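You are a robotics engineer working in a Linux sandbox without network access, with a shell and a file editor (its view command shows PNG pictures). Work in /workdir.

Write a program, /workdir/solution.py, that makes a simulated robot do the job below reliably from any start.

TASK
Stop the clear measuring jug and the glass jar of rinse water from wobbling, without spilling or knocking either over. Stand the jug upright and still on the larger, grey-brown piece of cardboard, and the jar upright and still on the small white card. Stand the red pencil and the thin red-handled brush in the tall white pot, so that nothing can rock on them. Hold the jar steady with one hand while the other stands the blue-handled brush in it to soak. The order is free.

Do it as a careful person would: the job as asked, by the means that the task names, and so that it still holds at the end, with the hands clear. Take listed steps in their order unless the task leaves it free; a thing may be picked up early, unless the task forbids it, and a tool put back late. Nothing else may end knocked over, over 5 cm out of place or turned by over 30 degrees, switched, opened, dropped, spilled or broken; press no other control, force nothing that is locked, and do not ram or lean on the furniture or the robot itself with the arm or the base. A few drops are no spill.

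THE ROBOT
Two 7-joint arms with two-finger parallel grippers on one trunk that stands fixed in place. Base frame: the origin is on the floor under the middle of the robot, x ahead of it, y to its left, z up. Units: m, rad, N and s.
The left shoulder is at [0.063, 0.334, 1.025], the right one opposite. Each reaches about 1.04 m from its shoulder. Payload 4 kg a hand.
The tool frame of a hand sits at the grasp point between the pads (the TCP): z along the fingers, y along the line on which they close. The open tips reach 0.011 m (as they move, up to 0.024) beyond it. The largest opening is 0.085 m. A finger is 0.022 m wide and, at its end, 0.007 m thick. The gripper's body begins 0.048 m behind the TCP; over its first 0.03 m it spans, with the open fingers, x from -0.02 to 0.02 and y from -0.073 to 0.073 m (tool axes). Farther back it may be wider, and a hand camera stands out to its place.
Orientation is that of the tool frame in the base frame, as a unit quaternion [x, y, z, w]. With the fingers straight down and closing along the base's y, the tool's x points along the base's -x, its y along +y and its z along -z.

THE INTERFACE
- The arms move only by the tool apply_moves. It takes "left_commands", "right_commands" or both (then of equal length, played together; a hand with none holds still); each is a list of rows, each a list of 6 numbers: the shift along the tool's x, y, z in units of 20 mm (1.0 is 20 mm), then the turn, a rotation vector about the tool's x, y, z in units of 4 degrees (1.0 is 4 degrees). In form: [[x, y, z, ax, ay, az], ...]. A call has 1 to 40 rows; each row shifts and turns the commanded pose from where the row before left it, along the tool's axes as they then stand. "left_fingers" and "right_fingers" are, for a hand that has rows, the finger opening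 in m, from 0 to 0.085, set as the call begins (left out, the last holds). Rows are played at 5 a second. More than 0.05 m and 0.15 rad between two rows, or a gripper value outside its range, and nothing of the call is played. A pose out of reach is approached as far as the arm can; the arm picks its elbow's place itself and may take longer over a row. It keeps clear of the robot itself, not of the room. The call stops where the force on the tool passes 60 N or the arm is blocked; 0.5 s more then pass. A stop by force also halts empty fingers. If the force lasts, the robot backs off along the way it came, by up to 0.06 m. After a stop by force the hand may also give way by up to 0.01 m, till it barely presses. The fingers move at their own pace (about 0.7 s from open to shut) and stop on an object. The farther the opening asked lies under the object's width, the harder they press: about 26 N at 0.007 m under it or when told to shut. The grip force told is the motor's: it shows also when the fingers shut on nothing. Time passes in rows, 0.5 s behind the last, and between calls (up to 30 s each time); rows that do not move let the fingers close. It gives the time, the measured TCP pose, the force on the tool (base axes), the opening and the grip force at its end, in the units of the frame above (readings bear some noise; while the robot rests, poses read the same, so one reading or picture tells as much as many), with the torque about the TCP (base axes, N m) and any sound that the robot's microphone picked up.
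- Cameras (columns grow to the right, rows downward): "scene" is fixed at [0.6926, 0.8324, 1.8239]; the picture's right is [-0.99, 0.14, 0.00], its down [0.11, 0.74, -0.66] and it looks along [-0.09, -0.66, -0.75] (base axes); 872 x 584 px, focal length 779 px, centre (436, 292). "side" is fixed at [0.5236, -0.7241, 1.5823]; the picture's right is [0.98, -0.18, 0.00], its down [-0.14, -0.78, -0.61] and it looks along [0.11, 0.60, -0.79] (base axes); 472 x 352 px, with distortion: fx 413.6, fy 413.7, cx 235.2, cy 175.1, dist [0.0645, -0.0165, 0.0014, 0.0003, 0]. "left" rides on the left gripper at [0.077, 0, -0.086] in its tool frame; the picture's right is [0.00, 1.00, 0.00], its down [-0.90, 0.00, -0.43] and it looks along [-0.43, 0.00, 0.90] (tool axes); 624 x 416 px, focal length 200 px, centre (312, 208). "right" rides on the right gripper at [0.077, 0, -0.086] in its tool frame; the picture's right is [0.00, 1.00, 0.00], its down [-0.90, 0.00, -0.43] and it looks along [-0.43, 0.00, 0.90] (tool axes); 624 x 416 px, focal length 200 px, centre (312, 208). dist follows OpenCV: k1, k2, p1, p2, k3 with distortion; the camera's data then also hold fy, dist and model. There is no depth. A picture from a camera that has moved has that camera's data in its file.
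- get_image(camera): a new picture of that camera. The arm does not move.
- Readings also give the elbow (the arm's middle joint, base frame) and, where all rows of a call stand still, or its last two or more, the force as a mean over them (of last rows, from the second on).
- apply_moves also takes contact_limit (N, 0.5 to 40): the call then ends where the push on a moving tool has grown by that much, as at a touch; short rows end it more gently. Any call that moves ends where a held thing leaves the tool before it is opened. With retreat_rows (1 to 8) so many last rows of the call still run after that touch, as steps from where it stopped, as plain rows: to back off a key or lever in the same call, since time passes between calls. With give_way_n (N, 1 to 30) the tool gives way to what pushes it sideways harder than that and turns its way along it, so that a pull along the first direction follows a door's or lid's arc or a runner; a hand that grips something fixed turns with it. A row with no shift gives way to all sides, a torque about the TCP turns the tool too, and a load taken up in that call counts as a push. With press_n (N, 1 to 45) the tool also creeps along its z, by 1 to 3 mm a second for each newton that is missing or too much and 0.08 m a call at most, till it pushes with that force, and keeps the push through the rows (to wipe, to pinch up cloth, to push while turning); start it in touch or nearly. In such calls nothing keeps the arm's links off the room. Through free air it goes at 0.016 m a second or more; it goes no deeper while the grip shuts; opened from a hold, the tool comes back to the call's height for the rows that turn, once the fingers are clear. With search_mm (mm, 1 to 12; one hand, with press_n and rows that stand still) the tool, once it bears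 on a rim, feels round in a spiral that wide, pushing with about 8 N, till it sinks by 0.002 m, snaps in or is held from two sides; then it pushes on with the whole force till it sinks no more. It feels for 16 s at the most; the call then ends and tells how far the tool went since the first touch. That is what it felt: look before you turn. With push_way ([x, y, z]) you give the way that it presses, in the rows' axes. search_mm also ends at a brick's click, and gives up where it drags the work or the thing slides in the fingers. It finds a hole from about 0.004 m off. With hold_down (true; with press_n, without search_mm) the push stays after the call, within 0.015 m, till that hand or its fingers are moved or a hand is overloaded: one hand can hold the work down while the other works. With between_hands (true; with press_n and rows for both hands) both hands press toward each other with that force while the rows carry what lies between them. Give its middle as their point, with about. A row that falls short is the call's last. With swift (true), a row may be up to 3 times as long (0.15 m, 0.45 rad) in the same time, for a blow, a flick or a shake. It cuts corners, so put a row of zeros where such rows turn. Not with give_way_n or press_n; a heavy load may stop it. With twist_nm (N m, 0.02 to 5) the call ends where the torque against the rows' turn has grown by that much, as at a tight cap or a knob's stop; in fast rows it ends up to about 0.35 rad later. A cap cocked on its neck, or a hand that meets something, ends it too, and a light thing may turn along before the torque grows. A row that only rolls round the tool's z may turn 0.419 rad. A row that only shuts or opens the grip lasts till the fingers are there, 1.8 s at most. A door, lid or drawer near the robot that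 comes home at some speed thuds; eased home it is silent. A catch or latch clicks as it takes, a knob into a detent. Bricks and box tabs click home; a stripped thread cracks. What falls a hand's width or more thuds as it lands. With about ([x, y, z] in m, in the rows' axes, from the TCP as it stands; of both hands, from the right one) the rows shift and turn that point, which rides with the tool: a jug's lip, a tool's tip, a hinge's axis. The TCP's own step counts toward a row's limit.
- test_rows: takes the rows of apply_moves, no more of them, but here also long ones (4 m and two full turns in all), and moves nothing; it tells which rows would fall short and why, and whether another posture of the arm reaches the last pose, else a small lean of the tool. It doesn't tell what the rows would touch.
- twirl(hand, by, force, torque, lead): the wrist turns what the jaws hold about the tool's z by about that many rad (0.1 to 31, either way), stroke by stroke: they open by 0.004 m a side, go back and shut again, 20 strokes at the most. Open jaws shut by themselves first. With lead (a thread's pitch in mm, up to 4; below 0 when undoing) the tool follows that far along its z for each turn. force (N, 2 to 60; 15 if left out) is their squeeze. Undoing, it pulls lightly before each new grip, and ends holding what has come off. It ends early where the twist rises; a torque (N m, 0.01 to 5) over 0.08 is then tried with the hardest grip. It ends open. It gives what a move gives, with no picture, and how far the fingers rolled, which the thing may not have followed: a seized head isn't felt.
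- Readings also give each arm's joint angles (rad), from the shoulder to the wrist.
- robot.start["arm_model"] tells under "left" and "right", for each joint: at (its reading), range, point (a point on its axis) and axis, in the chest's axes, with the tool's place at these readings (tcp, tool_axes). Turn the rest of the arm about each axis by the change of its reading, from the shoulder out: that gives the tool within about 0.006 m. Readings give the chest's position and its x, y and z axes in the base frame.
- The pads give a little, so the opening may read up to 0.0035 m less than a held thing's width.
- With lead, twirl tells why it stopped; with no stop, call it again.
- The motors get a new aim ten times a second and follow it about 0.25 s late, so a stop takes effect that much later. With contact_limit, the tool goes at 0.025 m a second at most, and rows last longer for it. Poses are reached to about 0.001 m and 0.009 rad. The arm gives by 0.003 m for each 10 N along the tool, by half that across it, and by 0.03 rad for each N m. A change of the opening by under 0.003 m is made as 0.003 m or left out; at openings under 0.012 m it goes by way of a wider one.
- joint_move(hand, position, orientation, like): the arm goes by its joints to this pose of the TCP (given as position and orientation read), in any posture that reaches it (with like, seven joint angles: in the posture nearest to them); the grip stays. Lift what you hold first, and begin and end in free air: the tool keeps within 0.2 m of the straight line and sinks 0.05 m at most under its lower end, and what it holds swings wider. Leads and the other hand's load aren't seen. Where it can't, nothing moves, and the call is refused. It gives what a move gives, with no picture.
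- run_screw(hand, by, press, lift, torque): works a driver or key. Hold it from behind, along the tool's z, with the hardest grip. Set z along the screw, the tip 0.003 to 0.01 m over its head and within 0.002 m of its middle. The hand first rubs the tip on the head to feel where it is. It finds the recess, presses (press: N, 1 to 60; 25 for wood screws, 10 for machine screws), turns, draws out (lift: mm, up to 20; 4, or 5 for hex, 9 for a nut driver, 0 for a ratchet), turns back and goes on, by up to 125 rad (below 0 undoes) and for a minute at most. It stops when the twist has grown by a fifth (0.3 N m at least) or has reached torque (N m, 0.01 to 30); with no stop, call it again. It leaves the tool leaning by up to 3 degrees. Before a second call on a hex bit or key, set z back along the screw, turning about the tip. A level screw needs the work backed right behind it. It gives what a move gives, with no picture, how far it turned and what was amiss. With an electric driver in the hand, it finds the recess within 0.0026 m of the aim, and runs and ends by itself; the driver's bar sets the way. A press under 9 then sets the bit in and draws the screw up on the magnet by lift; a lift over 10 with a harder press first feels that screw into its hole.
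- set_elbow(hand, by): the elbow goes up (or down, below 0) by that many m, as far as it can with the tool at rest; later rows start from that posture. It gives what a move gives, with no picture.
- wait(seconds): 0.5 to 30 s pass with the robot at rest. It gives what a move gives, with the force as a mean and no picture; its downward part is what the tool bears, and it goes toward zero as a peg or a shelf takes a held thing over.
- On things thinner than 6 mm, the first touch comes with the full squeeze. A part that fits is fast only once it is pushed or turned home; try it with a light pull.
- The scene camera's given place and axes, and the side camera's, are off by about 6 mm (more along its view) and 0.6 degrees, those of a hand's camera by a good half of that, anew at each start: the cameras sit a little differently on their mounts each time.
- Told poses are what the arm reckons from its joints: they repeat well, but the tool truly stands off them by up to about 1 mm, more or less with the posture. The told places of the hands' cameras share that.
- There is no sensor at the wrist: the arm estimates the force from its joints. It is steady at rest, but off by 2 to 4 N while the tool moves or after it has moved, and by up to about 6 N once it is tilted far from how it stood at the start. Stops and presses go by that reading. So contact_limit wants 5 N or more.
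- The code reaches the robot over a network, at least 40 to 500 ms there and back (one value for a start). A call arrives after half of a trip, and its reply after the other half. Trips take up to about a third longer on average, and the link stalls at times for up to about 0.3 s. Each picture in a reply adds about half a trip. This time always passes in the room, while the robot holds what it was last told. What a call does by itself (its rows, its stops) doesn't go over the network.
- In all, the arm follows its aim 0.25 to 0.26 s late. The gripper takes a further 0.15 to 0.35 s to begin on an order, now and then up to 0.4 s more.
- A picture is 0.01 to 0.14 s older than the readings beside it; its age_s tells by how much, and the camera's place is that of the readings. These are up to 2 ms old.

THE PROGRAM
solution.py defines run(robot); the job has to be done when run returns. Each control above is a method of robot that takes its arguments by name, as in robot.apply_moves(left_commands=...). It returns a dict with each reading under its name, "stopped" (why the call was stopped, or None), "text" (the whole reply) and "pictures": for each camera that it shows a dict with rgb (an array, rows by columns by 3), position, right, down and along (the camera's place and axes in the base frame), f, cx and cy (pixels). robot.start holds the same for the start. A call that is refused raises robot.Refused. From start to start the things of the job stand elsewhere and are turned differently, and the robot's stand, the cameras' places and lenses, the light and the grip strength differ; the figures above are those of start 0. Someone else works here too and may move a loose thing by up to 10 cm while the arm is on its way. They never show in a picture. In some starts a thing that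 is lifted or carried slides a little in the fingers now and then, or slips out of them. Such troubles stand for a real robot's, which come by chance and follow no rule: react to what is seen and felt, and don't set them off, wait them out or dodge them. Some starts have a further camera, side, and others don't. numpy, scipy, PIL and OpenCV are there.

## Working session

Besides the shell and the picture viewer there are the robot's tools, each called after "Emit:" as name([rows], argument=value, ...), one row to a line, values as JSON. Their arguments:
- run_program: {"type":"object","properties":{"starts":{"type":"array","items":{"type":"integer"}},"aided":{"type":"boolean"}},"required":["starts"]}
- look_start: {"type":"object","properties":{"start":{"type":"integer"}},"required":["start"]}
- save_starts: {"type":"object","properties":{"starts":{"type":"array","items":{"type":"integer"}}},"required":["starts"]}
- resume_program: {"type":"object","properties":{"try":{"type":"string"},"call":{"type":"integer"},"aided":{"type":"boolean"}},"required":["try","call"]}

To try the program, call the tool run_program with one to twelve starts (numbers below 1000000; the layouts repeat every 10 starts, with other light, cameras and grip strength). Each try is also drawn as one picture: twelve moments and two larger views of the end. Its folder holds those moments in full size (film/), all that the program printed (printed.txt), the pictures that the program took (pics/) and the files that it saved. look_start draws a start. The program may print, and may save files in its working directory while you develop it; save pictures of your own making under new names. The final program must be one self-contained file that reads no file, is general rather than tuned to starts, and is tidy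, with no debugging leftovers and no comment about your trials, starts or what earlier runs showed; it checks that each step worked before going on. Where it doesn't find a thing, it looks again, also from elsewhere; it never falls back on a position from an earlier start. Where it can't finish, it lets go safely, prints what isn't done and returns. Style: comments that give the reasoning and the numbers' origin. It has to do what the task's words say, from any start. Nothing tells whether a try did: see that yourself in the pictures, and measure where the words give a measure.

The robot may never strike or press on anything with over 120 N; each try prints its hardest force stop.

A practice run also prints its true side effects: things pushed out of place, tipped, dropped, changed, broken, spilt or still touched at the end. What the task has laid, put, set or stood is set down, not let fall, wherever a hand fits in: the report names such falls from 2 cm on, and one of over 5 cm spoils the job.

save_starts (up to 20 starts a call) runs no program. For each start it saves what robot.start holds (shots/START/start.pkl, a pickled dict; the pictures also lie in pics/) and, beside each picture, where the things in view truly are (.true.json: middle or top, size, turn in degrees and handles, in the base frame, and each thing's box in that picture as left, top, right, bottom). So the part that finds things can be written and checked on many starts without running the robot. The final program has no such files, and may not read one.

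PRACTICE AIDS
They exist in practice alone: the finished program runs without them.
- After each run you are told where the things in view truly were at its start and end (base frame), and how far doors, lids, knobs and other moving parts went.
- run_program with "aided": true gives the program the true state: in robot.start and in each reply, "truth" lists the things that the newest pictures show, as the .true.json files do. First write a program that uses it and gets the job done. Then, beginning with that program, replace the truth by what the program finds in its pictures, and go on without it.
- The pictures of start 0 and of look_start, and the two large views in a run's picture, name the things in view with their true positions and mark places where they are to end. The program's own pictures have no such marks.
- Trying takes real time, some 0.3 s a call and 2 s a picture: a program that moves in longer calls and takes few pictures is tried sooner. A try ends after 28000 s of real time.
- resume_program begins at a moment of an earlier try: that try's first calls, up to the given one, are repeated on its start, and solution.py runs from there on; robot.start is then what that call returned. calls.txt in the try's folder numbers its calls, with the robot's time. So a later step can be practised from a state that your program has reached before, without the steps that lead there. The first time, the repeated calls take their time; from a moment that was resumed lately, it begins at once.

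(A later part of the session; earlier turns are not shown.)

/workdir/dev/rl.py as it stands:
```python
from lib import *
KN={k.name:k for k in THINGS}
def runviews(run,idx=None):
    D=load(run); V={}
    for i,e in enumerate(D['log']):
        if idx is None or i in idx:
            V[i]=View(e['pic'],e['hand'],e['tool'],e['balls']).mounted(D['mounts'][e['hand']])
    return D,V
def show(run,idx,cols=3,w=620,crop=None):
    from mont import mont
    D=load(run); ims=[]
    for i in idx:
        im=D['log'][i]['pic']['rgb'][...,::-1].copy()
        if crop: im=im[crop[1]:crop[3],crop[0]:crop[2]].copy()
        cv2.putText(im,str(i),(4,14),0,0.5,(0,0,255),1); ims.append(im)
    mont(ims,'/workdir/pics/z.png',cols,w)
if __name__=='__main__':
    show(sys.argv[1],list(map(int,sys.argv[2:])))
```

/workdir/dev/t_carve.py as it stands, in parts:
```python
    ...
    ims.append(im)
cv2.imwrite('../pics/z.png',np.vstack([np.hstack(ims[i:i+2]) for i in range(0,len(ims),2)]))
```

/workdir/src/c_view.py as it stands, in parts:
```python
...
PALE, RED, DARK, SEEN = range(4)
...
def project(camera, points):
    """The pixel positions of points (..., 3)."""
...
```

Emit:
run_program(starts=[0,9,3,8], aided=true)

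```text
start 0: the program ran to its end; ended at 147 s after 58 calls; force stops 0; side effects: rinse jar is still touched; picture: runs/008_start0/film.png
truly, at the start (base frame, m): measuring jug middle [0.539, -0.015, 0.829], turned -90.0 degrees; cardboard test panel middle [0.509, 0.177, 0.751], turned -164.0 degrees; rinse jar middle [0.725, -0.18, 0.792], turned -90.0 degrees; white name card middle [0.822, -0.031, 0.751], turned 148.0 degrees; pencil middle [0.55, 0.0, 0.754], turned -90.0 degrees; brush pot middle [0.546, -0.443, 0.812], turned 65.0 degrees; round paint brush middle [0.69, -0.184, 0.753], turned -90.0 degrees; flat paint brush middle [0.678, 0.214, 0.754], turned -81.0 degrees
truly, at the end (base frame, m): measuring jug middle [0.508, 0.157, 0.825], turned -91.0 degrees; cardboard test panel middle [0.509, 0.177, 0.751], turned -164.0 degrees; rinse jar middle [0.823, -0.035, 0.797], turned -90.0 degrees; white name card middle [0.822, -0.031, 0.751], turned 148.0 degrees; pencil middle [0.55, 0.0, 0.754], turned -90.0 degrees; brush pot middle [0.546, -0.443, 0.812], turned 65.0 degrees; round paint brush middle [0.69, -0.184, 0.753], turned -90.0 degrees; flat paint brush middle [0.678, 0.214, 0.754], turned -81.0 degrees; empty shot glass middle [0.79, -0.125, 0.775], turned -90.0 degrees; red paint pot cap middle [0.81, -0.215, 0.798], turned -90.0 degrees; red paint pot middle [0.81, -0.215, 0.775], turned -90.0 degrees; grey paint pot cap middle [0.92, -0.2, 0.798], turned -90.0 degrees; grey paint pot middle [0.92, -0.2, 0.775], turned -90.0 degrees; green paint bottle middle [1.01, -0.135, 0.801], turned -90.0 degrees; green paint bottle cap middle [1.01, -0.135, 0.85], turned -90.0 degrees; sponge middle [1.13,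 0.0, 0.766]
truly, parts that move: gun turret turns from 0 (shut) to 70 (open) degrees: -0 at the start, -0 to -0 on the way, -0 at the end; dryer switch slides from 0 (shut) to 22 (open) mm: -0 at the start, -0 to -0 on the way, -0 at the end; glue gun trigger slides from 0 (shut) to 11 (open) mm: -0 at the start, -0 to -0 on the way, -0 at the end
Setback: the jar has not touched down.
Setback: the jar has not touched down

During handling of the above exception, another exception occurred:

Traceback (most recent call last):
  File "solution.py", line 1487, in run
    try: _run(_Rob(robot))
         ~~~~^^^^^^^^^^^^^
  File "solution.py", line 1402, in run
    job.work()
    ~~~~~~~~^^
  File "solution.py", line 1395, in work
    self.free_hands()
    ~~~~~~~~~~~~~~~^^
  File "solution.py", line 1367, in free_hands
    self.set_down(arm, min(OPEN, arm.opening + 0.03))
    ~~~~~~~~~~~~~^^^^^^^^^^^^^^^^^^^^^^^^^^^^^^^^^^^^
  File "solution.py", line 1099, in set_down
    raise Setback(f"the {kind.name} has not touched down")
<run_path>.Setback: the jar has not touched down

start 9: the program ran to its end; ended at 1737 s after 655 calls; force stops 0; side effects: none; picture: runs/008_start9/film.png
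truly, at the start (base frame, m): measuring jug middle [0.439, -0.015, 0.829], turned -90.0 degrees; cardboard test panel middle [0.4, 0.25, 0.751], turned 98.0 degrees; rinse jar middle [0.625, -0.18, 0.792], turned -90.0 degrees; white name card middle [0.804, -0.058, 0.751], turned -86.0 degrees; pencil middle [0.45, 0.0, 0.754], turned -90.0 degrees; brush pot middle [0.532, -0.265, 0.812], turned -99.0 degrees; round paint brush middle [0.59, -0.184, 0.753], turned -90.0 degrees; flat paint brush middle [0.626, 0.033, 0.754], turned 16.0 degrees; red flag middle [0.734, 0.312, 0.938], turned -96.0 degrees; empty shot glass middle [0.69, -0.125, 0.775], turned -90.0 degrees
truly, at the end (base frame, m): measuring jug middle [0.404, 0.224, 0.825], turned -86.0 degrees; cardboard test panel middle [0.4, 0.25, 0.751], turned 98.0 degrees; rinse jar middle [0.805, -0.058, 0.794], turned -61.0 degrees; white name card middle [0.804, -0.058, 0.751], turned -86.0 degrees; pencil middle [0.533, -0.251, 0.839], turned 91.0 degrees; brush pot middle [0.532, -0.265, 0.812], turned -99.0 degrees; round paint brush middle [0.539, -0.283, 0.848], turned -106.0 degrees; flat paint brush middle [0.56, -0.062, 0.754], turned 90.0 degrees; red flag middle [0.734, 0.312, 0.938], turned -96.0 degrees; shot glass of paint middle [0.629, 0.374, 0.775], turned -90.0 degrees; gun turret middle [0.743, 0.421, 0.849], turned to -0.0 degrees (shut 0.0, open 70.0); dryer switch middle [0.715, -0.416, 0.8], slid to -0.0 (shut 0.0, open 0.022)
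truly, parts that move: gun turret turns from 0 (shut) to 70 (open) degrees: -0 at the start, -0 to -0 on the way, -0 at the end; dryer switch slides from 0 (shut) to 22 (open) mm: -0 at the start, -0 to -0 on the way, -0 at the end; glue gun trigger slides from 0 (shut) to 11 (open) mm: -0 at the start, -0 to -0 on the way, -0 at the end; glue gun switch slides from 0 (shut) to 12 (open) mm: 0 at the start, 0 to 0 on the way, 0 at the end; hot glue stick in the gun slides from 0 (shut) to 46 (open) mm: 0 at the start, 0 to 0 on the way, 0 at the end
Setback: there is no room for both hands at the jar.
Setback: the blue brush keeps being moved.
Setback: there is no room to take the pencil.
Setback: there is no room to take the pencil.
Setback: there is no room for both hands at the jar.
Looking for the pencil: the right arm did not get there: it found no way there; nothing moved.
Setback: the right arm has no free way.
Setback: there is no room to take the thin brush.
Setback: the thin brush is not where it was.
Setback: the pencil is not where it was.
Looking for the pencil: the right arm did not get there: it found no way there; nothing moved.
Setback: there is no room to take the pencil.
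Setback: there is no room for both hands at the jar.
Setback: the left arm did not get there: it found no way there; nothing moved.
Not done: the blue brush is not seen standing in the jar.
Not done: the pencil is not seen standing in the pot.

start 3: the program ran to its end; ended at 1543 s after 611 calls; force stops 0; side effects: none; picture: runs/008_start3/film.png
truly, at the start (base frame, m): measuring jug middle [0.539, 0.035, 0.829], turned -90.0 degrees; cardboard test panel middle [0.528, 0.265, 0.751], turned 23.0 degrees; rinse jar middle [0.725, -0.13, 0.792], turned -90.0 degrees; white name card middle [0.953, 0.044, 0.751], turned -6.0 degrees; pencil middle [0.55, 0.05, 0.754], turned -90.0 degrees; brush pot middle [0.502, -0.258, 0.812], turned -68.0 degrees; round paint brush middle [0.69, -0.134, 0.753], turned -90.0 degrees; flat paint brush middle [0.71, 0.236, 0.754], turned 83.0 degrees
truly, at the end (base frame, m): measuring jug middle [0.528, 0.26, 0.825], turned -93.0 degrees; cardboard test panel middle [0.528, 0.265, 0.751], turned 23.0 degrees; rinse jar middle [0.933, 0.046, 0.794], turned -89.0 degrees; white name card middle [0.953, 0.044, 0.751], turned -6.0 degrees; pencil middle [0.551, 0.05, 0.754], turned -90.0 degrees; brush pot middle [0.502, -0.258, 0.812], turned -68.0 degrees; round paint brush middle [0.52, -0.258, 0.847], turned -6.0 degrees; flat paint brush middle [0.641, 0.064, 0.754], turned 90.0 degrees
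truly, parts that move: gun turret turns from 0 (shut) to 70 (open) degrees: -0 at the start, -0 to -0 on the way, -0 at the end; dryer switch slides from 0 (shut) to 22 (open) mm: -0 at the start, -0 to -0 on the way, -0 at the end; glue gun trigger slides from 0 (shut) to 11 (open) mm: -0 at the start, -0 to -0 on the way, -0 at the end; glue gun switch slides from 0 (shut) to 12 (open) mm: 0 at the start, 0 to 0 on the way, 0 at the end; top desk drawer slides from 0 (shut) to 360 (open) mm: 0 at the start, 0 to 0 on the way, 0 at the end; hot glue stick in the gun slides from 0 (shut) to 46 (open) mm: 0 at the start, 0 to 0 on the way, 0 at the end
Setback: the jug is not seen standing on the cardboard.
Setback: the jar is not seen standing on the white card.
Setback: the blue brush keeps being moved.
Setback: there is no room to take the jug.
Setback: there is no room to take the thin brush.
Setback: the blue brush keeps being moved.
Setback: there is no room to take the thin brush.
Setback: there is no room to take the jug.
Setback: the blue brush is not seen in the hand.
Setback: there is no room to take the thin brush.
Setback: the blue brush keeps being moved.
Setback: there is no room to take the thin brush.
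Setback: the left arm has no free way.
Setback: there is no room to take the thin brush.
Not done: the jug is not seen standing on the cardboard.
Not done: the blue brush is not seen standing in the jar.
Not done: the pencil is not seen standing in the pot.
Not done: the thin brush is not seen standing in the pot.

start 8: the program ran to its end; ended at 191 s after 73 calls; force stops 0; side effects: brush blue is still touched; picture: runs/008_start8/film.png
truly, at the start (base frame, m): measuring jug middle [0.489, -0.015, 0.829], turned -90.0 degrees; cardboard test panel middle [0.419, 0.207, 0.751], turned 76.0 degrees; rinse jar middle [0.675, -0.18, 0.792], turned -90.0 degrees; white name card middle [0.845, -0.044, 0.751], turned 129.0 degrees; pencil middle [0.5, 0.0, 0.754], turned -90.0 degrees; brush pot middle [0.41, -0.37, 0.812], turned 34.0 degrees; round paint brush middle [0.64, -0.184, 0.753], turned -90.0 degrees; flat paint brush middle [0.636, 0.117, 0.754], turned 103.0 degrees; red flag middle [0.784, 0.312, 0.938], turned -96.0 degrees
truly, at the end (base frame, m): measuring jug middle [0.435, 0.194, 0.825], turned -44.0 degrees; cardboard test panel middle [0.419, 0.207, 0.751], turned 76.0 degrees; rinse jar middle [0.85, -0.041, 0.794], turned -89.0 degrees; white name card middle [0.846, -0.044, 0.751], turned 130.0 degrees; pencil middle [0.502, 0.0, 0.754], turned -90.0 degrees; brush pot middle [0.41, -0.37, 0.812], turned 34.0 degrees; round paint brush middle [0.639, -0.184, 0.753], turned -89.0 degrees; flat paint brush middle [0.693, -0.141, 0.914], turned 149.0 degrees; red paint pot cap middle [0.76, -0.215, 0.798], turned -90.0 degrees; empty shot glass middle [0.74, -0.125, 0.775], turned -90.0 degrees; red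 paint pot middle [0.76, -0.215, 0.775], turned -90.0 degrees; grey paint pot cap middle [0.87, -0.2, 0.798], turned -90.0 degrees; grey paint pot middle [0.87, -0.2, 0.775], turned -90.0 degrees; green paint bottle cap middle [0.96, -0.135, 0.85], turned -90.0 degrees; green paint bottle middle [0.96, -0.135, 0.801], turned -90.0 degrees; dryer switch middle [0.765, -0.416, 0.8], slid to -0.0 (shut 0.0, open 0.022)
truly, parts that move: gun turret turns from 0 (shut) to 70 (open) degrees: -0 at the start, -0 to -0 on the way, -0 at the end; dryer switch slides from 0 (shut) to 22 (open) mm: -0 at the start, -0 to -0 on the way, -0 at the end; glue gun switch slides from 0 (shut) to 12 (open) mm: 0 at the start, 0 to 0 on the way, 0 at the end
Setback: there is no room for both hands at the jar.
n
    try: _run(_Rob(robot))
         ~~~~^^^^^^^^^^^^^
  File "solution.py", line 1402, in run
    job.work()
    ~~~~~~~~^^
  File "solution.py", line 1395, in work
    self.free_hands()
    ~~~~~~~~~~~~~~~^^
  File "solution.py", line 1365, in free_hands
    self.lay_down(arm)
    ~~~~~~~~~~~~~^^^^^
  File "solution.py", line 1233, in lay_down
    room.travel(arm, plan.posture)
    ~~~~~~~~~~~^^^^^^^^^^^^^^^^^^^
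  File "solution.py", line 889, in travel
    arm.swing(via)
    ~~~~~~~~~^^^^^
  File "solution.py", line 250, in swing
    raise Setback(f"the {self.name} arm did not get there: {stopped}")
<run_path>.Setback: the left arm did not get there: it found no way there; nothing moved
```

```bash
cd /workdir; tail -qn1 runs/008_start*/dev.txt; sed -n '/^\[21\]/,/Traceback/p' runs/008_start0/dev.txt | cut -c1-170 | grep -v search
```

```text
[58] real 324 cpu 37
[611] real 2843 cpu 374
[73] real 413 cpu 45
[655] real 3078 cpu 330
[21] joint l t=70  464,-3,985 F 0,1,1 w 0.0852 q 6,5,-3,15,3,11,6 
[22] view 10 left
[22] spot jug True [0.548, -0.003, 0.748, 88.0, -7.375, 0.875] err [-1.1, -1.9] tilt 8
[23] apply l t=73 lim 470,1,919 F 1,-0,0 w 0.0852 
[24] view 11 left
[24] spot jug True [0.549, -0.002, 0.748, 86.5, -7.875, 0.5] err [-0.8, -1.3] tilt 8
[25] apply l t=76  470,1,920 F 1,0,0 w 0.0399 
[26] apply l t=79 lim 475,2,874 F 1,-0,2 w 0.0399 
[27] apply l t=81  475,2,875 F 1,-1,2 w 0.0051 
[28] apply l t=84  492,1,907 F 1,1,-2 w 0.0051  HELD [14, -52, 60] 1 0.777
[29] view 12 left
[29] best_pose jug [12] 0.54 [-0.0, -0.04, 1.0] z 0.775 err [1.6, 0.9] tilt 1
[29] choose left 378 0.3s (0.08, 'az', -89, 'pitch', 86, [0.4, 0.7, -0.4, 1.4, 0.3, 1.0, 0.8])
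[30] apply l t=86  484,40,910 F 1,-1,-1 w 0.0051  HELD [14, -52, 59] 1 0.78
[31] apply l t=90  452,179,910 F 0,-3,-2 w 0.0051  HELD [14, -52, 60] 1 0.78
[32] view 13 left
[32] best_pose jug [13] 0.48 [-0.0, -0.02, 1.0] z 0.78 err [1.6, 2.6] tilt 1
[32] spot cardboard True [0.509, 0.176, 0.748, 16.25, 0.0, 0.0] err [0.0, -0.6] tilt 0
[33] apply l t=92  452,178,908 F 0,-2,-1 w 0.0051  HELD [14, -52, 59] 3 0.777
[34] apply l t=96 lim 453,179,881 F 0,-2,-1 w 0.0051 stopped in row 21 (left hand): TOUCH; the commanded pose now lies on the row's line, as far along as the tool got HEL
[35] apply l t=99  452,179,881 F 0,-2,2 w 0.0399 
[36] apply l t=101  448,183,1001 F 1,-0,-1 w 0.0399 
[37] apply l t=103  448,182,1001 F 2,-1,-1 w 0.0852 
[38] view 14 left
[38] choose left 48 0.0s (0.03, 'az', -30, 'pitch', 70, [0.0, 0.0, -0.1, 2.1, -0.2, 0.7, 0.5])
[39] joint l t=106  419,229,994 F 0,-1,-2 w 0.0852 q -0,0,-2,21,-2,7,5 
[40] view 15 left
[40] spot jug True [0.51, 0.17, 0.748, 87.802, -0.375, 0.75] err [0.6, -1.2] tilt 0
[40] spot cardboard True [0.509, 0.175, 0.748, 16.25, 0.0, 0.0] err [0.4, -1.7] tilt 0
[41] joint l t=109  420,400,1120 F 0,-2,-2 w 0.0852 q -2,-1,0,17,-1,12,3 
[41] choose left 1260 0.5s (0.27, 'az', -10, 'pitch', 45, [0.9, 0.9, 0.2, 1.1, 0.6, 0.6, -1.1])
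[41] choose right 1260 0.5s (0.08, 'az', 20, 'pitch', 60, [0.1, 0.6, -0.2, 1.6, 0.0, 0.5, 0.2])
[42] joint r t=114  692,-195,939 F -2,2,1 w 0.0852 q 1,6,-2,16,0,5,2 
[43] view 16 right
[43] spot jar True [0.725, -0.181, 0.748, 0.0, 0.0, 0.0] err [0.3, -1.0] tilt 0
[44] apply r t=118 lim 710,-186,862 F -1,1,2 w 0.0852 
[45] view 17 right
[45] spot jar True [0.725, -0.181, 0.748, 0.0, 0.0, 0.0] err [0.0, -1.2] tilt 0
[46] apply r t=121 lim 726,-181,804 F -0,2,1 w 0.0852 
[47] apply r t=123  726,-181,804 F -2,3,1 w 0.0636 
[48] apply r t=126  726,-182,834 F -2,2,-3 w 0.0636  HELD [-6, 2, 10] 0 0.78
[49] view 18 right
[49] best_pose jar [18] 0.32 [0.05, 0.02, 1.0] z 0.758 err [-4.2, 1.2] tilt 0
[50] apply r t=128  722,-184,854 F -1,2,-2 w 0.0636  HELD [-6, 2, 10] 3 0.797
[51] view 19 right
[51] best_pose jar [19] 0.39 [-0.0, -0.0, 1.0] z 0.779 err [-0.5, 2.0] tilt 3
[51] choose right 378 0.7s (0.22, 'az', 20, 'pitch', 57, [0.1, 0.8, -0.2, 1.6, 0.0, 0.2, 0.2])
[52] apply r t=133  673,-42,852 F -3,3,-2 w 0.0636  HELD [-6, 2, 10] 3 0.796
[53] apply r t=136  822,-33,853 F -2,1,-1 w 0.0636  HELD [-6, 2, 10] 3 0.797
[54] view 20 right
[54] best_pose jar [20] 0.58 [-0.0, -0.0, 1.0] z 0.778 err [-0.6, 2.1] tilt 3
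[54] spot white card True [0.824, -0.033, 0.748, 151.875, 0.0, 0.0] err [1.6, -2.4] tilt 0
[55] apply r t=138  823,-33,854 F -1,0,-1 w 0.0636  HELD [-6, 2, 10] 3 0.797
[56] apply r t=144 lim 822,-33,807 F -1,2,-0 w 0.0636  HELD [-6, 2, 11] 3 0.751
[56] PRINT Setback: the jar has not touched down.
[57] apply l t=146  420,400,1120 F 1,-2,-1 w 0.0852 
[58] apply r t=147 lim 822,-33,809 F -1,2,-1 w 0.0636  HELD [-6, 2, 10] 3 0.753
[58] PRINT Setback: the jar has not touched down

During handling of the above exception, another exception occurred:

Traceback (most recent call last):
```

```bash
cd /workdir; cat > lg.sh <<'E'
#!/bin/sh
# lg.sh run from to : compact log
awk -v a=$2 -v b=$3 '{n=$1; gsub(/[^0-9]/,"",n); if ($1 ~ /^\[/ && n+0>=a && n+0<=b) print}' /workdir/runs/$1/dev.txt | grep -v '] search' | sed 's/; the commanded pose now lies on the row.s line, as far along as the tool got//; s/stopped in row [0-9]* ([a-z]* hand): //; s/, /,/g; s/,0.0,0.0\]/]/' | cut -c1-${4:-150}
E
chmod +x lg.sh; ./lg.sh 008_start3 21 66; grep -n -E 'HELD|best_pose' runs/008_start8/dev.txt | sed 's/.*HELD/H/; s/.*best_pose//' | tr '\n' ';' | cut -c1-1800
```

```text
[21] joint l t=72  583,49,1003 F -1,-0,-1 w 0.0852 q 4,7,-3,10,2,14,9 
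[22] view 10 left
[22] spot jug True [0.551,0.047,0.751,93.0,-9.125,1.125] err [1.3,-1.6] tilt 8
[23] apply l t=76 lim 586,53,940 F -1,-0,1 w 0.0852 
[24] view 11 left
[24] spot jug True [0.551,0.047,0.751,93.5,-8.875,1.0] err [1.4,-1.7] tilt 8
[25] apply l t=79  586,53,940 F -1,-0,1 w 0.0405 
[26] apply l t=82 lim 587,52,896 F -0,-1,-0 w 0.0405 
[27] apply l t=85  587,53,896 F 0,-3,0 w 0.0048 
[28] apply l t=87  607,50,910 F -1,-1,-3 w 0.0048  HELD [13,52,64] 1 0.776
[29] view 12 left
[29] best_pose jug [12] 0.48 [-0.0,0.01,1.0] z 0.776 err [-1.0,-2.0] tilt 1
[29] choose left 378 0.4s (0.09,'az',-91,'pitch',86,[0.3,0.9,-0.3,0.9,0.2,1.4,0.9])
[30] apply l t=90  603,93,915 F 1,-2,-2 w 0.0053  HELD [13,52,64] 2 0.78
[31] apply l t=94  584,269,914 F -1,-3,-2 w 0.0053  HELD [12,52,64] 2 0.779
[32] view 13 left
[32] best_pose jug [13] 0.42 [-0.0,0.02,1.0] z 0.78 err [0.1,-4.3] tilt 2
[32] spot cardboard True [0.527,0.265,0.751,22.625] err [-1.4,-0.4] tilt 0
[33] apply l t=96  583,269,916 F -0,-2,-2 w 0.0053  HELD [13,53,65] 3 0.779
[34] apply l t=101 lim 583,270,886 F -1,-1,-3 w 0.0048 TOUCH HELD [13,53,64] 3 0.75
[35] apply l t=103  582,269,886 F -1,-2,-2 w 0.0399 
[36] apply l t=105  587,268,1006 F -0,-2,-3 w 0.0399 
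[37] apply l t=108  587,268,1006 F -0,-2,-3 w 0.0848 
[38] view 14 left
[38] choose left 48 0.0s (0.03,'az',0,'pitch',70,[0.1,-0.0,-0.2,2.1,0.1,0.7,-0.3])
[39] joint l t=111  514,256,1014 F 1,-3,-1 w 0.0848 q 0,3,-2,16,1,11,5 
[40] joint l t=114  419,266,996 F -1,-2,-0 w 0.0848 q 1,-0,-1,21,1,7,-3 
[41] view 15 left
[41] spot jug False
[41] PRINT Setback: the jug is not seen standing on the cardboard.
[42] apply l t=117  419,266,996 F -1,-2,-0 w 0.0848 
[43] joint l t=120  420,400,1120 F -1,-0,-1 w 0.0848 q -1,-1,1,17,-1,12,3 
[44] apply r t=121  420,-400,1120 F 1,-0,-0 w 0.0852 
[45] view 16 left
[46] joint l t=125  500,129,1060 F -1,0,0 w 0.0848 q 4,3,-1,15,1,12,-5 
[47] view 17 left
[48] joint l t=128  760,130,1060 F -0,-2,0 w 0.0848 q 4,8,1,8,1,12,-3 
[49] view 18 left
[50] joint l t=130  680,380,1060 F 0,-1,1 w 0.0848 q -1,6,0,11,-0,12,1 
[51] view 19 left
[52] joint l t=133  420,400,1120 F 0,0,-1 w 0.0848 q -1,-1,1,17,-1,12,3 
[53] view 20 right
[54] joint r t=136  500,-130,1060 F -1,0,1 w 0.0852 q 4,3,-1,15,1,12,-5 
[55] view 21 right
[56] joint r t=139  760,-130,1060 F -0,1,0 w 0.0852 q 4,8,1,8,1,12,-3 
[57] view 22 right
[58] joint r t=142  680,-380,1060 F 2,0,0 w 0.0852 q -1,6,0,11,-0,12,1 
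[59] view 23 right
[60] joint r t=145  420,-401,1120 F 1,-0,-1 w 0.0852 q -2,-1,1,17,-1,12,3 
[60] spot jug True [0.908,-0.362,0.751,296.0,3.5,-3.125] err [377.4,-612.5] tilt 0
[60] spot jar True [0.723,-0.129,0.751,0.0] err [-1.7,0.8] tilt 0
[60] spot pot True [0.5,-0.257,0.751,0.0] err [-2.0,1.0] tilt 0
[60] spot cardboard True [0.526,0.265,0.751,22.625] err [-1.7,0.0] tilt 0
[60] spot white card True [0.952,0.044,0.751,173.75] err [-1.5,0.0] tilt 0
[60] spot blue brush True [0.723,0.36,0.755,263.0] err [-2.4,-1.8,1.1] tilt 0
[60] spot thin brush True [0.688,-0.039,0.754,270.0] err [-1.7,0.7,1.1] tilt 0
[60] spot pencil True [0.55,0.135,0.755,269.75] err [-1.0,-0.7,0.9] tilt 0
[60] choose left 1260 0.5s (0.3,'az',-10,'pitch',35,[1.3,0.9,0.9,1.5,-0.3,0.1,-0.6])
[60] choose right 1260 0.5s (0.53,'az',25,'pitch',25,[0.9,0.8,0.7,2.2,0.1,-0.8,-0.6])
[61] joint l t=168  636,214,993 F -0,0,1 w 0.0848 q 6,4,5,16,-2,7,-2 
[62] joint l t=171  660,-118,931 F -0,3,1 w 0.0848 q 13,9,9,15,-3,1,-6 
[63] view 24 left
[63] spot jar True [0.723,-0.129,0.751,0.0] err [-2.2,0.5] tilt 0
[64] apply l t=175 lim 696,-125,860 F -1,1,-0 w 0.0848 
[65] view 25 left
[65] spot jar True [0.723,-0.13,0.751,0.0] err [-1.7,0.3] tilt 0
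[66] apply l t=179 lim 723,-129,808 F -1,1,2 w 0.0848 
H [14, 53, 64] 1 0.776; jug [12] 0.46 [-0.0, -0.01, 1.0] z 0.777 err [0.4, -0.0] tilt 1;H [14, 53, 65] 1 0.782;H [14, 53, 64] 1 0.781; jug [13] 0.43 [0.05, -0.04, 1.0] z 0.786 err [-1.6, 3.3] tilt 1;H [14, 53, 65] 3 0.775;H [14, 54, 64] 2 0.751;H [-8, 0, 14] 0 0.78; jar [18] 0.52 [0.06, 0.02, 1.0] z 0.785 err [-4.3, -1.9] tilt 0;H [-8, -1, 14] 3 0.774;H [-8, -1, 14] 3 0.775; jar [19] 0.57 [0.01, 0.0, 1.0] z 0.773 err [-1.0, -1.1] tilt 3;H [-8, -1, 14] 4 0.784;H [-8, 0, 14] 4 0.756;H [-80, 0, 21] 0 0.814;H [-80, 0, 21] 49 0.825;
```

```bash
cd /workdir/dev; cat > t_z.py <<'E'
from rl import *
def crop(v,c,half,size=460):
    p=project(v.camera,np.array(c)); x,y=int(p[0]),int(p[1])
    def cut(im):
        im=cv2.copyMakeBorder(im,300,300,300,300,0); return cv2.resize(im[y+300-half:y+300+half,x+300-half:x+300+half],(size,size),interpolation=cv2.INTER_CUBIC)
    pale=v.image[...,PALE]; pale=np.uint8(np.clip(128+(pale-np.median(pale))*250,0,255))
    return np.vstack([cut(v.picture['rgb'][...,::-1].copy()),cut(np.dstack([pale]*3))])
if __name__=='__main__':
    ims=[]
    for run,i,n,h in (('008_start3',14,'jug',90),('008_start3',15,'jug',70),('008_start3',17,'jug',70),('008_start0',18,'jar',90)):
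        D,V=runviews(run,[i]); ims.append(crop(V[i],D['log'][i]['truth'][n]['centre'],h))
    cv2.imwrite('../pics/z.png',np.hstack(ims))
E
python3 t_z.py; grep 'search jug' ../runs/008_start3/dev.txt | cut -c1-100 | head -8
```

```text
[20] search jug [0, 1, 2, 3, 4, 5, 6, 7, 8, 9] 0.44/0.00
[22] search jug [10] 0.59/0.00
[24] search jug [11] 0.58/0.00
[41] search jug [14, 15] 0.24/0.20
[60] search jug [16, 17, 18, 19, 20, 21, 22, 23] 0.31/0.26
[101] search jug [30, 31, 32, 33, 34, 35, 36, 37] 0.29/0.25
[134] search jug [42, 43, 44, 45, 46, 47, 48, 49] 0.32/0.26
[182] search jug [54, 55, 56, 57, 58, 59, 60, 61] 0.31/0.25
```

View /workdir/pics/z.png

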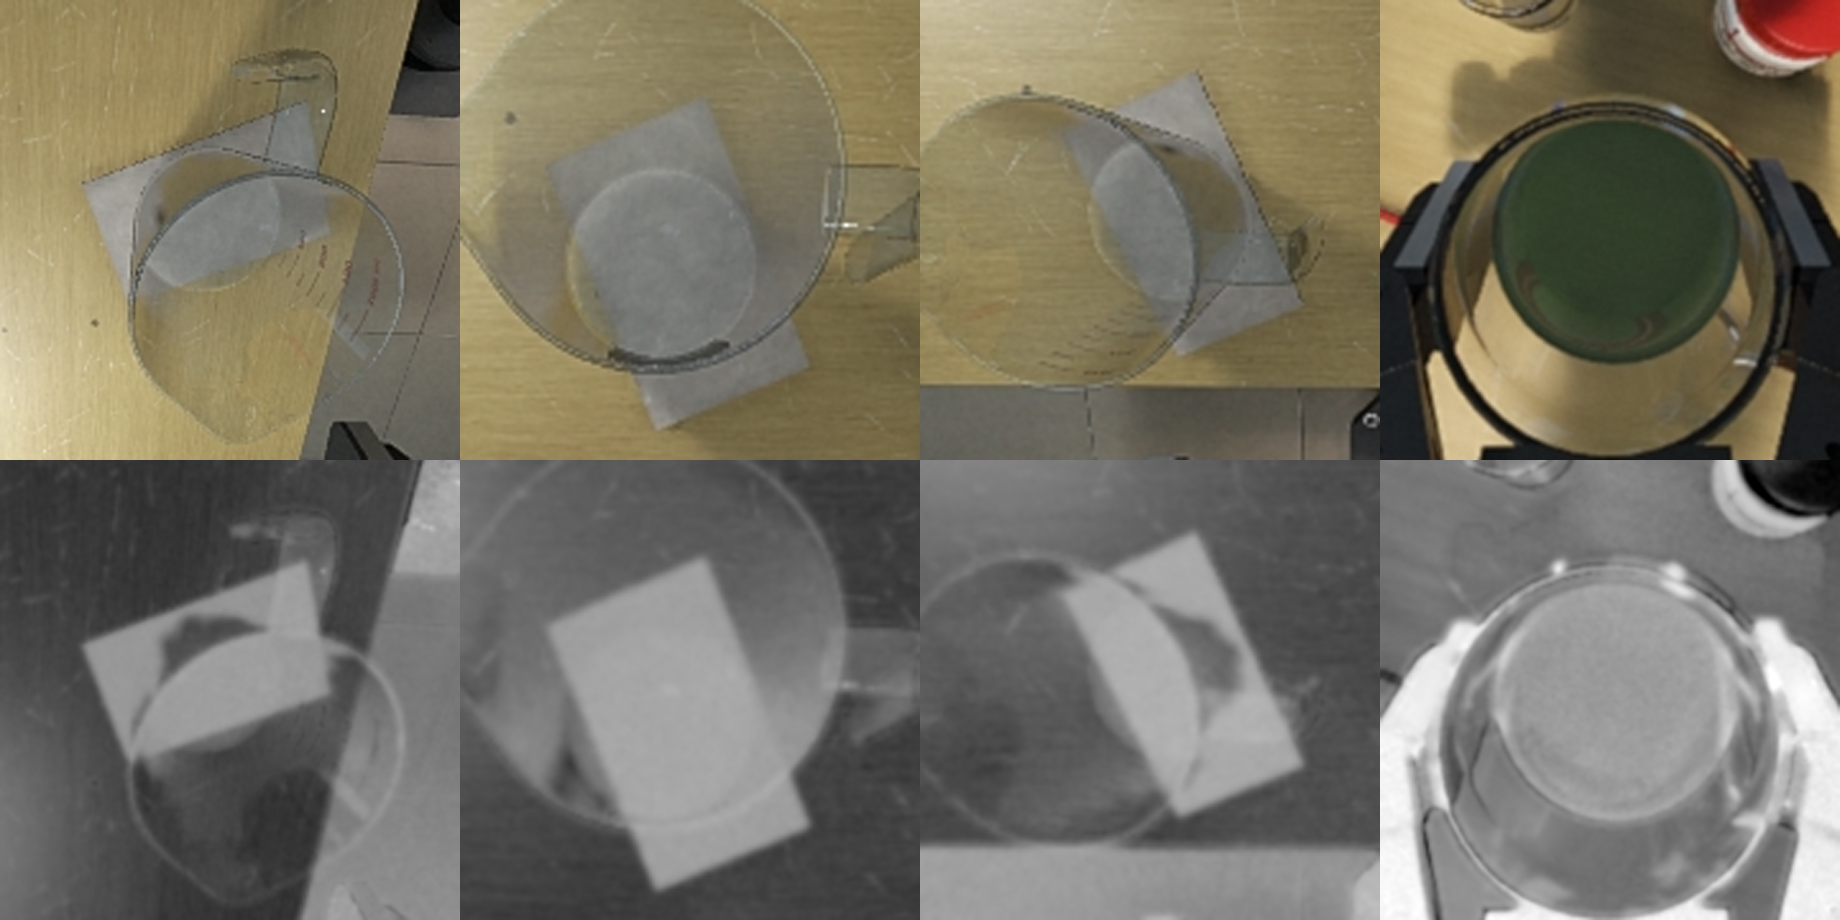

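```bash
cd /workdir && ls . src dev runs && wc -l src/*.py && cat mk.sh lg.sh && cat src/a_head.py src/b_arm.py
```

```text
.:
dev
dev.txt
g.py
lg.sh
mk.sh
mont.py
pics
runs
shots
solution.py
src
start0
tr.py

dev:
base0.py
cache
cal_true.pkl
data.py
hooks.py
kin0.py
lib.py
rl.py
survey_only.py
t_cal.py
t_cal2.py
t_cal3.py
t_cal4.py
t_carve.py
t_carve0.py
t_ch.py
t_det.py
t_dim.py
t_dim2.py
t_glass.py
t_head.py
t_mask.py
t_prof.py
t_tr.py
t_z.py

runs:
002_start0
003_start0
004_start4
005_start4
006_start0
006_start1
006_start2
006_start3
006_start4
006_start5
006_start6
006_start7
006_start8
006_start9
007_start0
008_start0
008_start3
008_start8
008_start9

src:
a_head.py
b_arm.py
c_view.py
d_things.py
e_clutter.py
f_space.py
g_room.py
h_job.py
   98 src/a_head.py
  153 src/b_arm.py
  211 src/c_view.py
  208 src/d_things.py
   34 src/e_clutter.py
  121 src/f_space.py
  170 src/g_room.py
  410 src/h_job.py
 1405 total
#!/bin/sh
cd /workdir; cat src/*.py > solution.py; [ "$1" = final ] || cat dev/hooks.py >> solution.py; python3 -c "import solution"
#!/bin/sh
# lg.sh run from to : compact log
awk -v a=$2 -v b=$3 '{n=$1; gsub(/[^0-9]/,"",n); if ($1 ~ /^\[/ && n+0>=a && n+0<=b) print}' /workdir/runs/$1/dev.txt | grep -v '] search' | sed 's/; the commanded pose now lies on the row.s line, as far along as the tool got//; s/stopped in row [0-9]* ([a-z]* hand): //; s/, /,/g; s/,0.0,0.0\]/]/' | cut -c1-${4:-150}
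"""Steady the jug and the jar, put the pencil and the thin brush away, soak the blue brush."""
import itertools
from collections import namedtuple

import cv2
import numpy as np
from scipy import ndimage
from scipy.optimize import least_squares
from scipy.sparse.csgraph import dijkstra
from scipy.spatial import Delaunay, cKDTree
from scipy.spatial.transform import Rotation

UP = np.array([0.0, 0.0, 1.0])


class Setback(Exception):
    """A step did not work out; the scene has to be looked at afresh."""


# ---------------------------------------------------------------- geometry
# A pose is a 4 x 4 matrix in the base frame. Lengths are in m, angles in degrees unless
# they are joint angles or rotation vectors.

def unit(v):
    return v / np.linalg.norm(v, axis=-1, keepdims=True)


def heading(degrees):
    """The level unit vector(s) at that angle from the base's x."""
    a = np.radians(degrees)
    return np.stack([np.cos(a), np.sin(a), np.zeros_like(a)], axis=-1)


def bearing(v):
    return np.degrees(np.arctan2(v[1], v[0]))


def angle_between(a, b):
    return np.degrees(np.arccos(np.clip(unit(a) @ unit(b), -1, 1)))


def pose(position, rotation=np.eye(3)):
    T = np.eye(4)
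    T[:3, :3], T[:3, 3] = rotation, position
    return T


def frame(position, x, z):
    """The pose with this z axis whose x axis is as near to x as can be."""
    z = unit(z)
    y = unit(np.cross(z, x))
    return pose(position, np.column_stack([np.cross(y, z), y, z]))


def aimed(position, azimuth, pitch):
    """A tool pose with the camera uppermost and the fingers pitched that far below level."""
    h, p = heading(azimuth), np.radians(pitch)
    return frame(position, h * np.sin(p) + UP * np.cos(p), h * np.cos(p) - UP * np.sin(p))


def shifted(T, by):
    return pose(T[:3, 3] + by, T[:3, :3])


def backed(T, distance):
    """The tool pose drawn back along its fingers."""
    return shifted(T, -distance * T[:3, 2])


def transform(T, points):
    """Points (n, 3) taken through one pose or through a stack of them."""
    return points @ np.swapaxes(T[..., :3, :3], -1, -2) + T[..., None, :3, 3]


def blend(A, B, share):
    """The pose that share of the way from A to B; A and B may be stacks."""
    turn = Rotation.from_matrix(np.swapaxes(A[..., :3, :3], -1, -2) @ B[..., :3, :3]).as_rotvec()
    T = A + share * (B - A)
    T[..., :3, :3] = A[..., :3, :3] @ Rotation.from_rotvec(share * turn).as_matrix()
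    return T


def gap(A, B):
    """Distance (m) and turn (rad) between two poses."""
    return (np.linalg.norm(A[:3, 3] - B[:3, 3]),
            Rotation.from_matrix(A[:3, :3].T @ B[:3, :3]).magnitude())


def ring(radius, height, count=36):
    return heading(np.arange(count) * 360 / count) * radius + UP * height


def tube(foot, rim, height):
    """Points about 12 mm apart on the wall and the floor of a round vessel."""
    wall = [ring(foot + share * (rim - foot), share * height, int(2 * np.pi * rim / 0.012))
            for share in np.linspace(0, 1, 2 + int(height / 0.012))]
    return np.vstack(wall + [ring(foot / 2, 0, 8), np.zeros((1, 3))])


# ---------------------------------------------------------------- the arms

OPEN = 0.085
LINK_RADIUS = 0.052
# Elbow up and the camera facing away from the shoulder: the middle of every joint's range.
REST = np.array([0.0, 0.6, 0.0, 1.5, 0.0, 0.8, 0.0])


def finger_reach(opening):
    """How far the tips stand beyond the TCP. They swing on 57 mm links, from 11 mm when
    open to 24 mm when shut."""
    return 0.024 - 0.057 * (1 - np.sqrt(1 - (opening / 0.114 - 0.087) ** 2))


def hand_balls(opening):
    """Balls (x, y, z, radius in the tool frame) round the hand as one hand's camera shows
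    the other. The first four are the finger pads."""
    y, z = opening / 2, finger_reach(opening)
    paired = [(0, y + 0.005, z - 0.011, 0.011), (0, y + 0.006, z - 0.028, 0.012),
              (0, y + 0.016, z - 0.052, 0.019), (0, 0.050 + y / 5, -0.078, 0.019),
              (0, 0.018, -0.074, 0.024), (0.058, 0.028, -0.158, 0.024)]
    balls = [(x, side * y, z, r) for x, y, z, r in paired for side in (1, -1)]
    balls += [(0.084, 0, -0.104, 0.022), (0.055, 0, -0.125, 0.02), (-0.036, 0, -0.106, 0.028)]
    balls += [(0, 0, z, 0.042) for z in np.arange(-0.12, -0.33, -0.04)]
    return np.array(balls)


class Arm:
    """One arm: its readings, its kinematic model and its moves."""

    def __init__(self, robot, name, readings):
        self.robot, self.name, self.readings = robot, name, readings
        self.side = 1 if name == "left" else -1
        model, chest = robot.start["arm_model"][name], np.array(robot.start["chest position"])
        self.zero = np.array(model["at"])
        self.low, self.high = np.array(model["range"]).T
        self.points, self.axes = np.array(model["point"]) + chest, unit(np.array(model["axis"]))
        axes = np.array(model["tool_axes"])
        self.tool_at_zero = frame(np.array(model["tcp"]) + chest, axes[0], axes[2])
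        self.held, self.hold = None, None   # the thing in the hand, and its pose in the tool frame

    @property
    def joints(self):
        return np.array(self.readings[self.name + "_joint angles"])

    @property
    def pose(self):
        turn = Rotation.from_quat(self.readings[self.name + "_orientation"])
        return pose(self.readings[self.name + "_position"], turn.as_matrix())

    @property
    def opening(self):
        return self.readings[self.name + "_width"]

    # -- model; q is a stack (n, 7) of postures

    def forward(self, q):
        """Tool poses, and the point and axis of every joint."""
        R, t = np.tile(np.eye(3), (len(q), 1, 1)), np.zeros((len(q), 3))
        points, axes = [], []
        for i in range(7):
            points.append(R @ self.points[i] + t)
            axes.append(R @ self.axes[i])
            R = R @ Rotation.from_rotvec((q[:, i, None] - self.zero[i]) * self.axes[i]).as_matrix()
            t = points[-1] - R @ self.points[i]
        T = np.tile(np.eye(4), (len(q), 1, 1))
        T[:, :3, :3], T[:, :3, 3] = R, t
        return T @ self.tool_at_zero, np.stack(points, 1), np.stack(axes, 1)

    def solve(self, targets, q, steps, rest=None):
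        """Damped least squares from q to the target poses, the spare joint drawn towards
        rest. Gives the postures and what they miss by (m; a turn counts on a 0.3 m lever)."""
        for step in range(steps):
            T, points, axes = self.forward(q)
            turn = Rotation.from_matrix(targets[:, :3, :3] @ np.swapaxes(T[:, :3, :3], 1, 2))
            error = np.hstack([targets[:, :3, 3] - T[:, :3, 3], 0.3 * turn.as_rotvec()])
            Jt = np.concatenate([np.cross(axes, T[:, None, :3, 3] - points), 0.3 * axes], axis=2)
            J = np.swapaxes(Jt, 1, 2)
            pull = 0.2 * (rest - q) if rest is not None and step < steps - 8 else np.zeros_like(q)
            wanted = error[..., None] - J @ pull[..., None]
            dq = pull + (Jt @ np.linalg.solve(J @ Jt + 1e-4 * np.eye(6), wanted))[..., 0]
            dq /= np.maximum(1, np.abs(dq).max(axis=1, keepdims=True) / 0.3)
            q = np.clip(q + dq, self.low, self.high)
        return q, np.linalg.norm(error, axis=1)

    def links(self, q):
        """Centres (n, 14, 3) of balls along the forearm and the upper arm."""
        points, share = self.forward(q)[1], np.linspace(0, 1, 7)[:, None]
        return np.concatenate([points[:, None, a] * (1 - share) + points[:, None, b] * share
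                               for a, b in ((5, 3), (3, 1))], axis=1)

    def balls(self, q):
        """Centres and radii of balls round the whole arm in one posture."""
        hand = hand_balls(self.opening)
        return (np.vstack([transform(self.forward(q[None])[0][0], hand[:, :3]), self.links(q[None])[0]]),
                np.r_[hand[:, 3], np.full(14, LINK_RADIUS)])

    # -- moves

    def note(self, reply):
        self.readings.update(reply)
        return reply["stopped"]

    def rows(self, target, shares):
        """Rows that pass these shares of the straight way to the target."""
        poses = [blend(self.pose, target, share) for share in shares]
        steps = [np.linalg.inv(a) @ b for a, b in zip(poses, poses[1:])]
        return [(s[:3, 3] / 0.02).tolist()
                + (Rotation.from_matrix(s[:3, :3]).as_rotvec(degrees=True) / 4).tolist() for s in steps]

    def row_count(self, target, speed):
        distance, turn = gap(self.pose, target)
        return int(np.clip(np.ceil(5 * max(distance, 0.2 * turn) / speed), 2, 40))   # 5 rows a second

    def play(self, rows, **options):
        return self.note(self.robot.apply_moves(**{self.name + "_commands": rows}, **options))

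    def move(self, target, speed=0.08):
        """A straight move through free air. It starts and ends softly, so that water stays calm."""
        shares = (1 - np.cos(np.linspace(0, np.pi, self.row_count(target, speed) + 1))) / 2
        stopped = self.play(self.rows(target, shares))
        distance, turn = gap(self.pose, target)
        if stopped or distance > 0.008 or turn > 0.05:
            raise Setback(f"the {self.name} hand did not get there: {stopped or 'out of reach'}")

    def feel(self, target, speed=0.025, force=7.0):
        """A slow straight move that ends at a touch; tells whether it did. The force reading
        wanders by up to 6 N on the move, so a lower limit would stop it in free air."""
        shares = np.linspace(0, 1, self.row_count(target, speed) + 1)
        return bool(self.play(self.rows(target, shares), contact_limit=force))

    def fingers(self, opening):
        """Set the opening and wait the 1.5 s that the slowest gripper takes."""
        self.play([[0.0] * 6] * 6, **{self.name + "_fingers": float(opening)})
        return self.opening

    def swing(self, q):
        """Go to a posture by the joints, in legs so short that each is a plain joint move."""
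        start = self.joints
        legs = int(np.ceil(np.abs(q - start).max() / 1.2))
        for leg in range(1, legs + 1):
            via = start + (q - start) * leg / legs
            T = self.forward(via[None])[0][0]
            try:
                stopped = self.note(self.robot.joint_move(
                    hand=self.name, position=T[:3, 3].tolist(), like=via.tolist(),
                    orientation=Rotation.from_matrix(T[:3, :3]).as_quat().tolist()))
            except self.robot.Refused as refusal:
                stopped = str(refusal)
            if stopped:
                raise Setback(f"the {self.name} arm did not get there: {stopped}")
```

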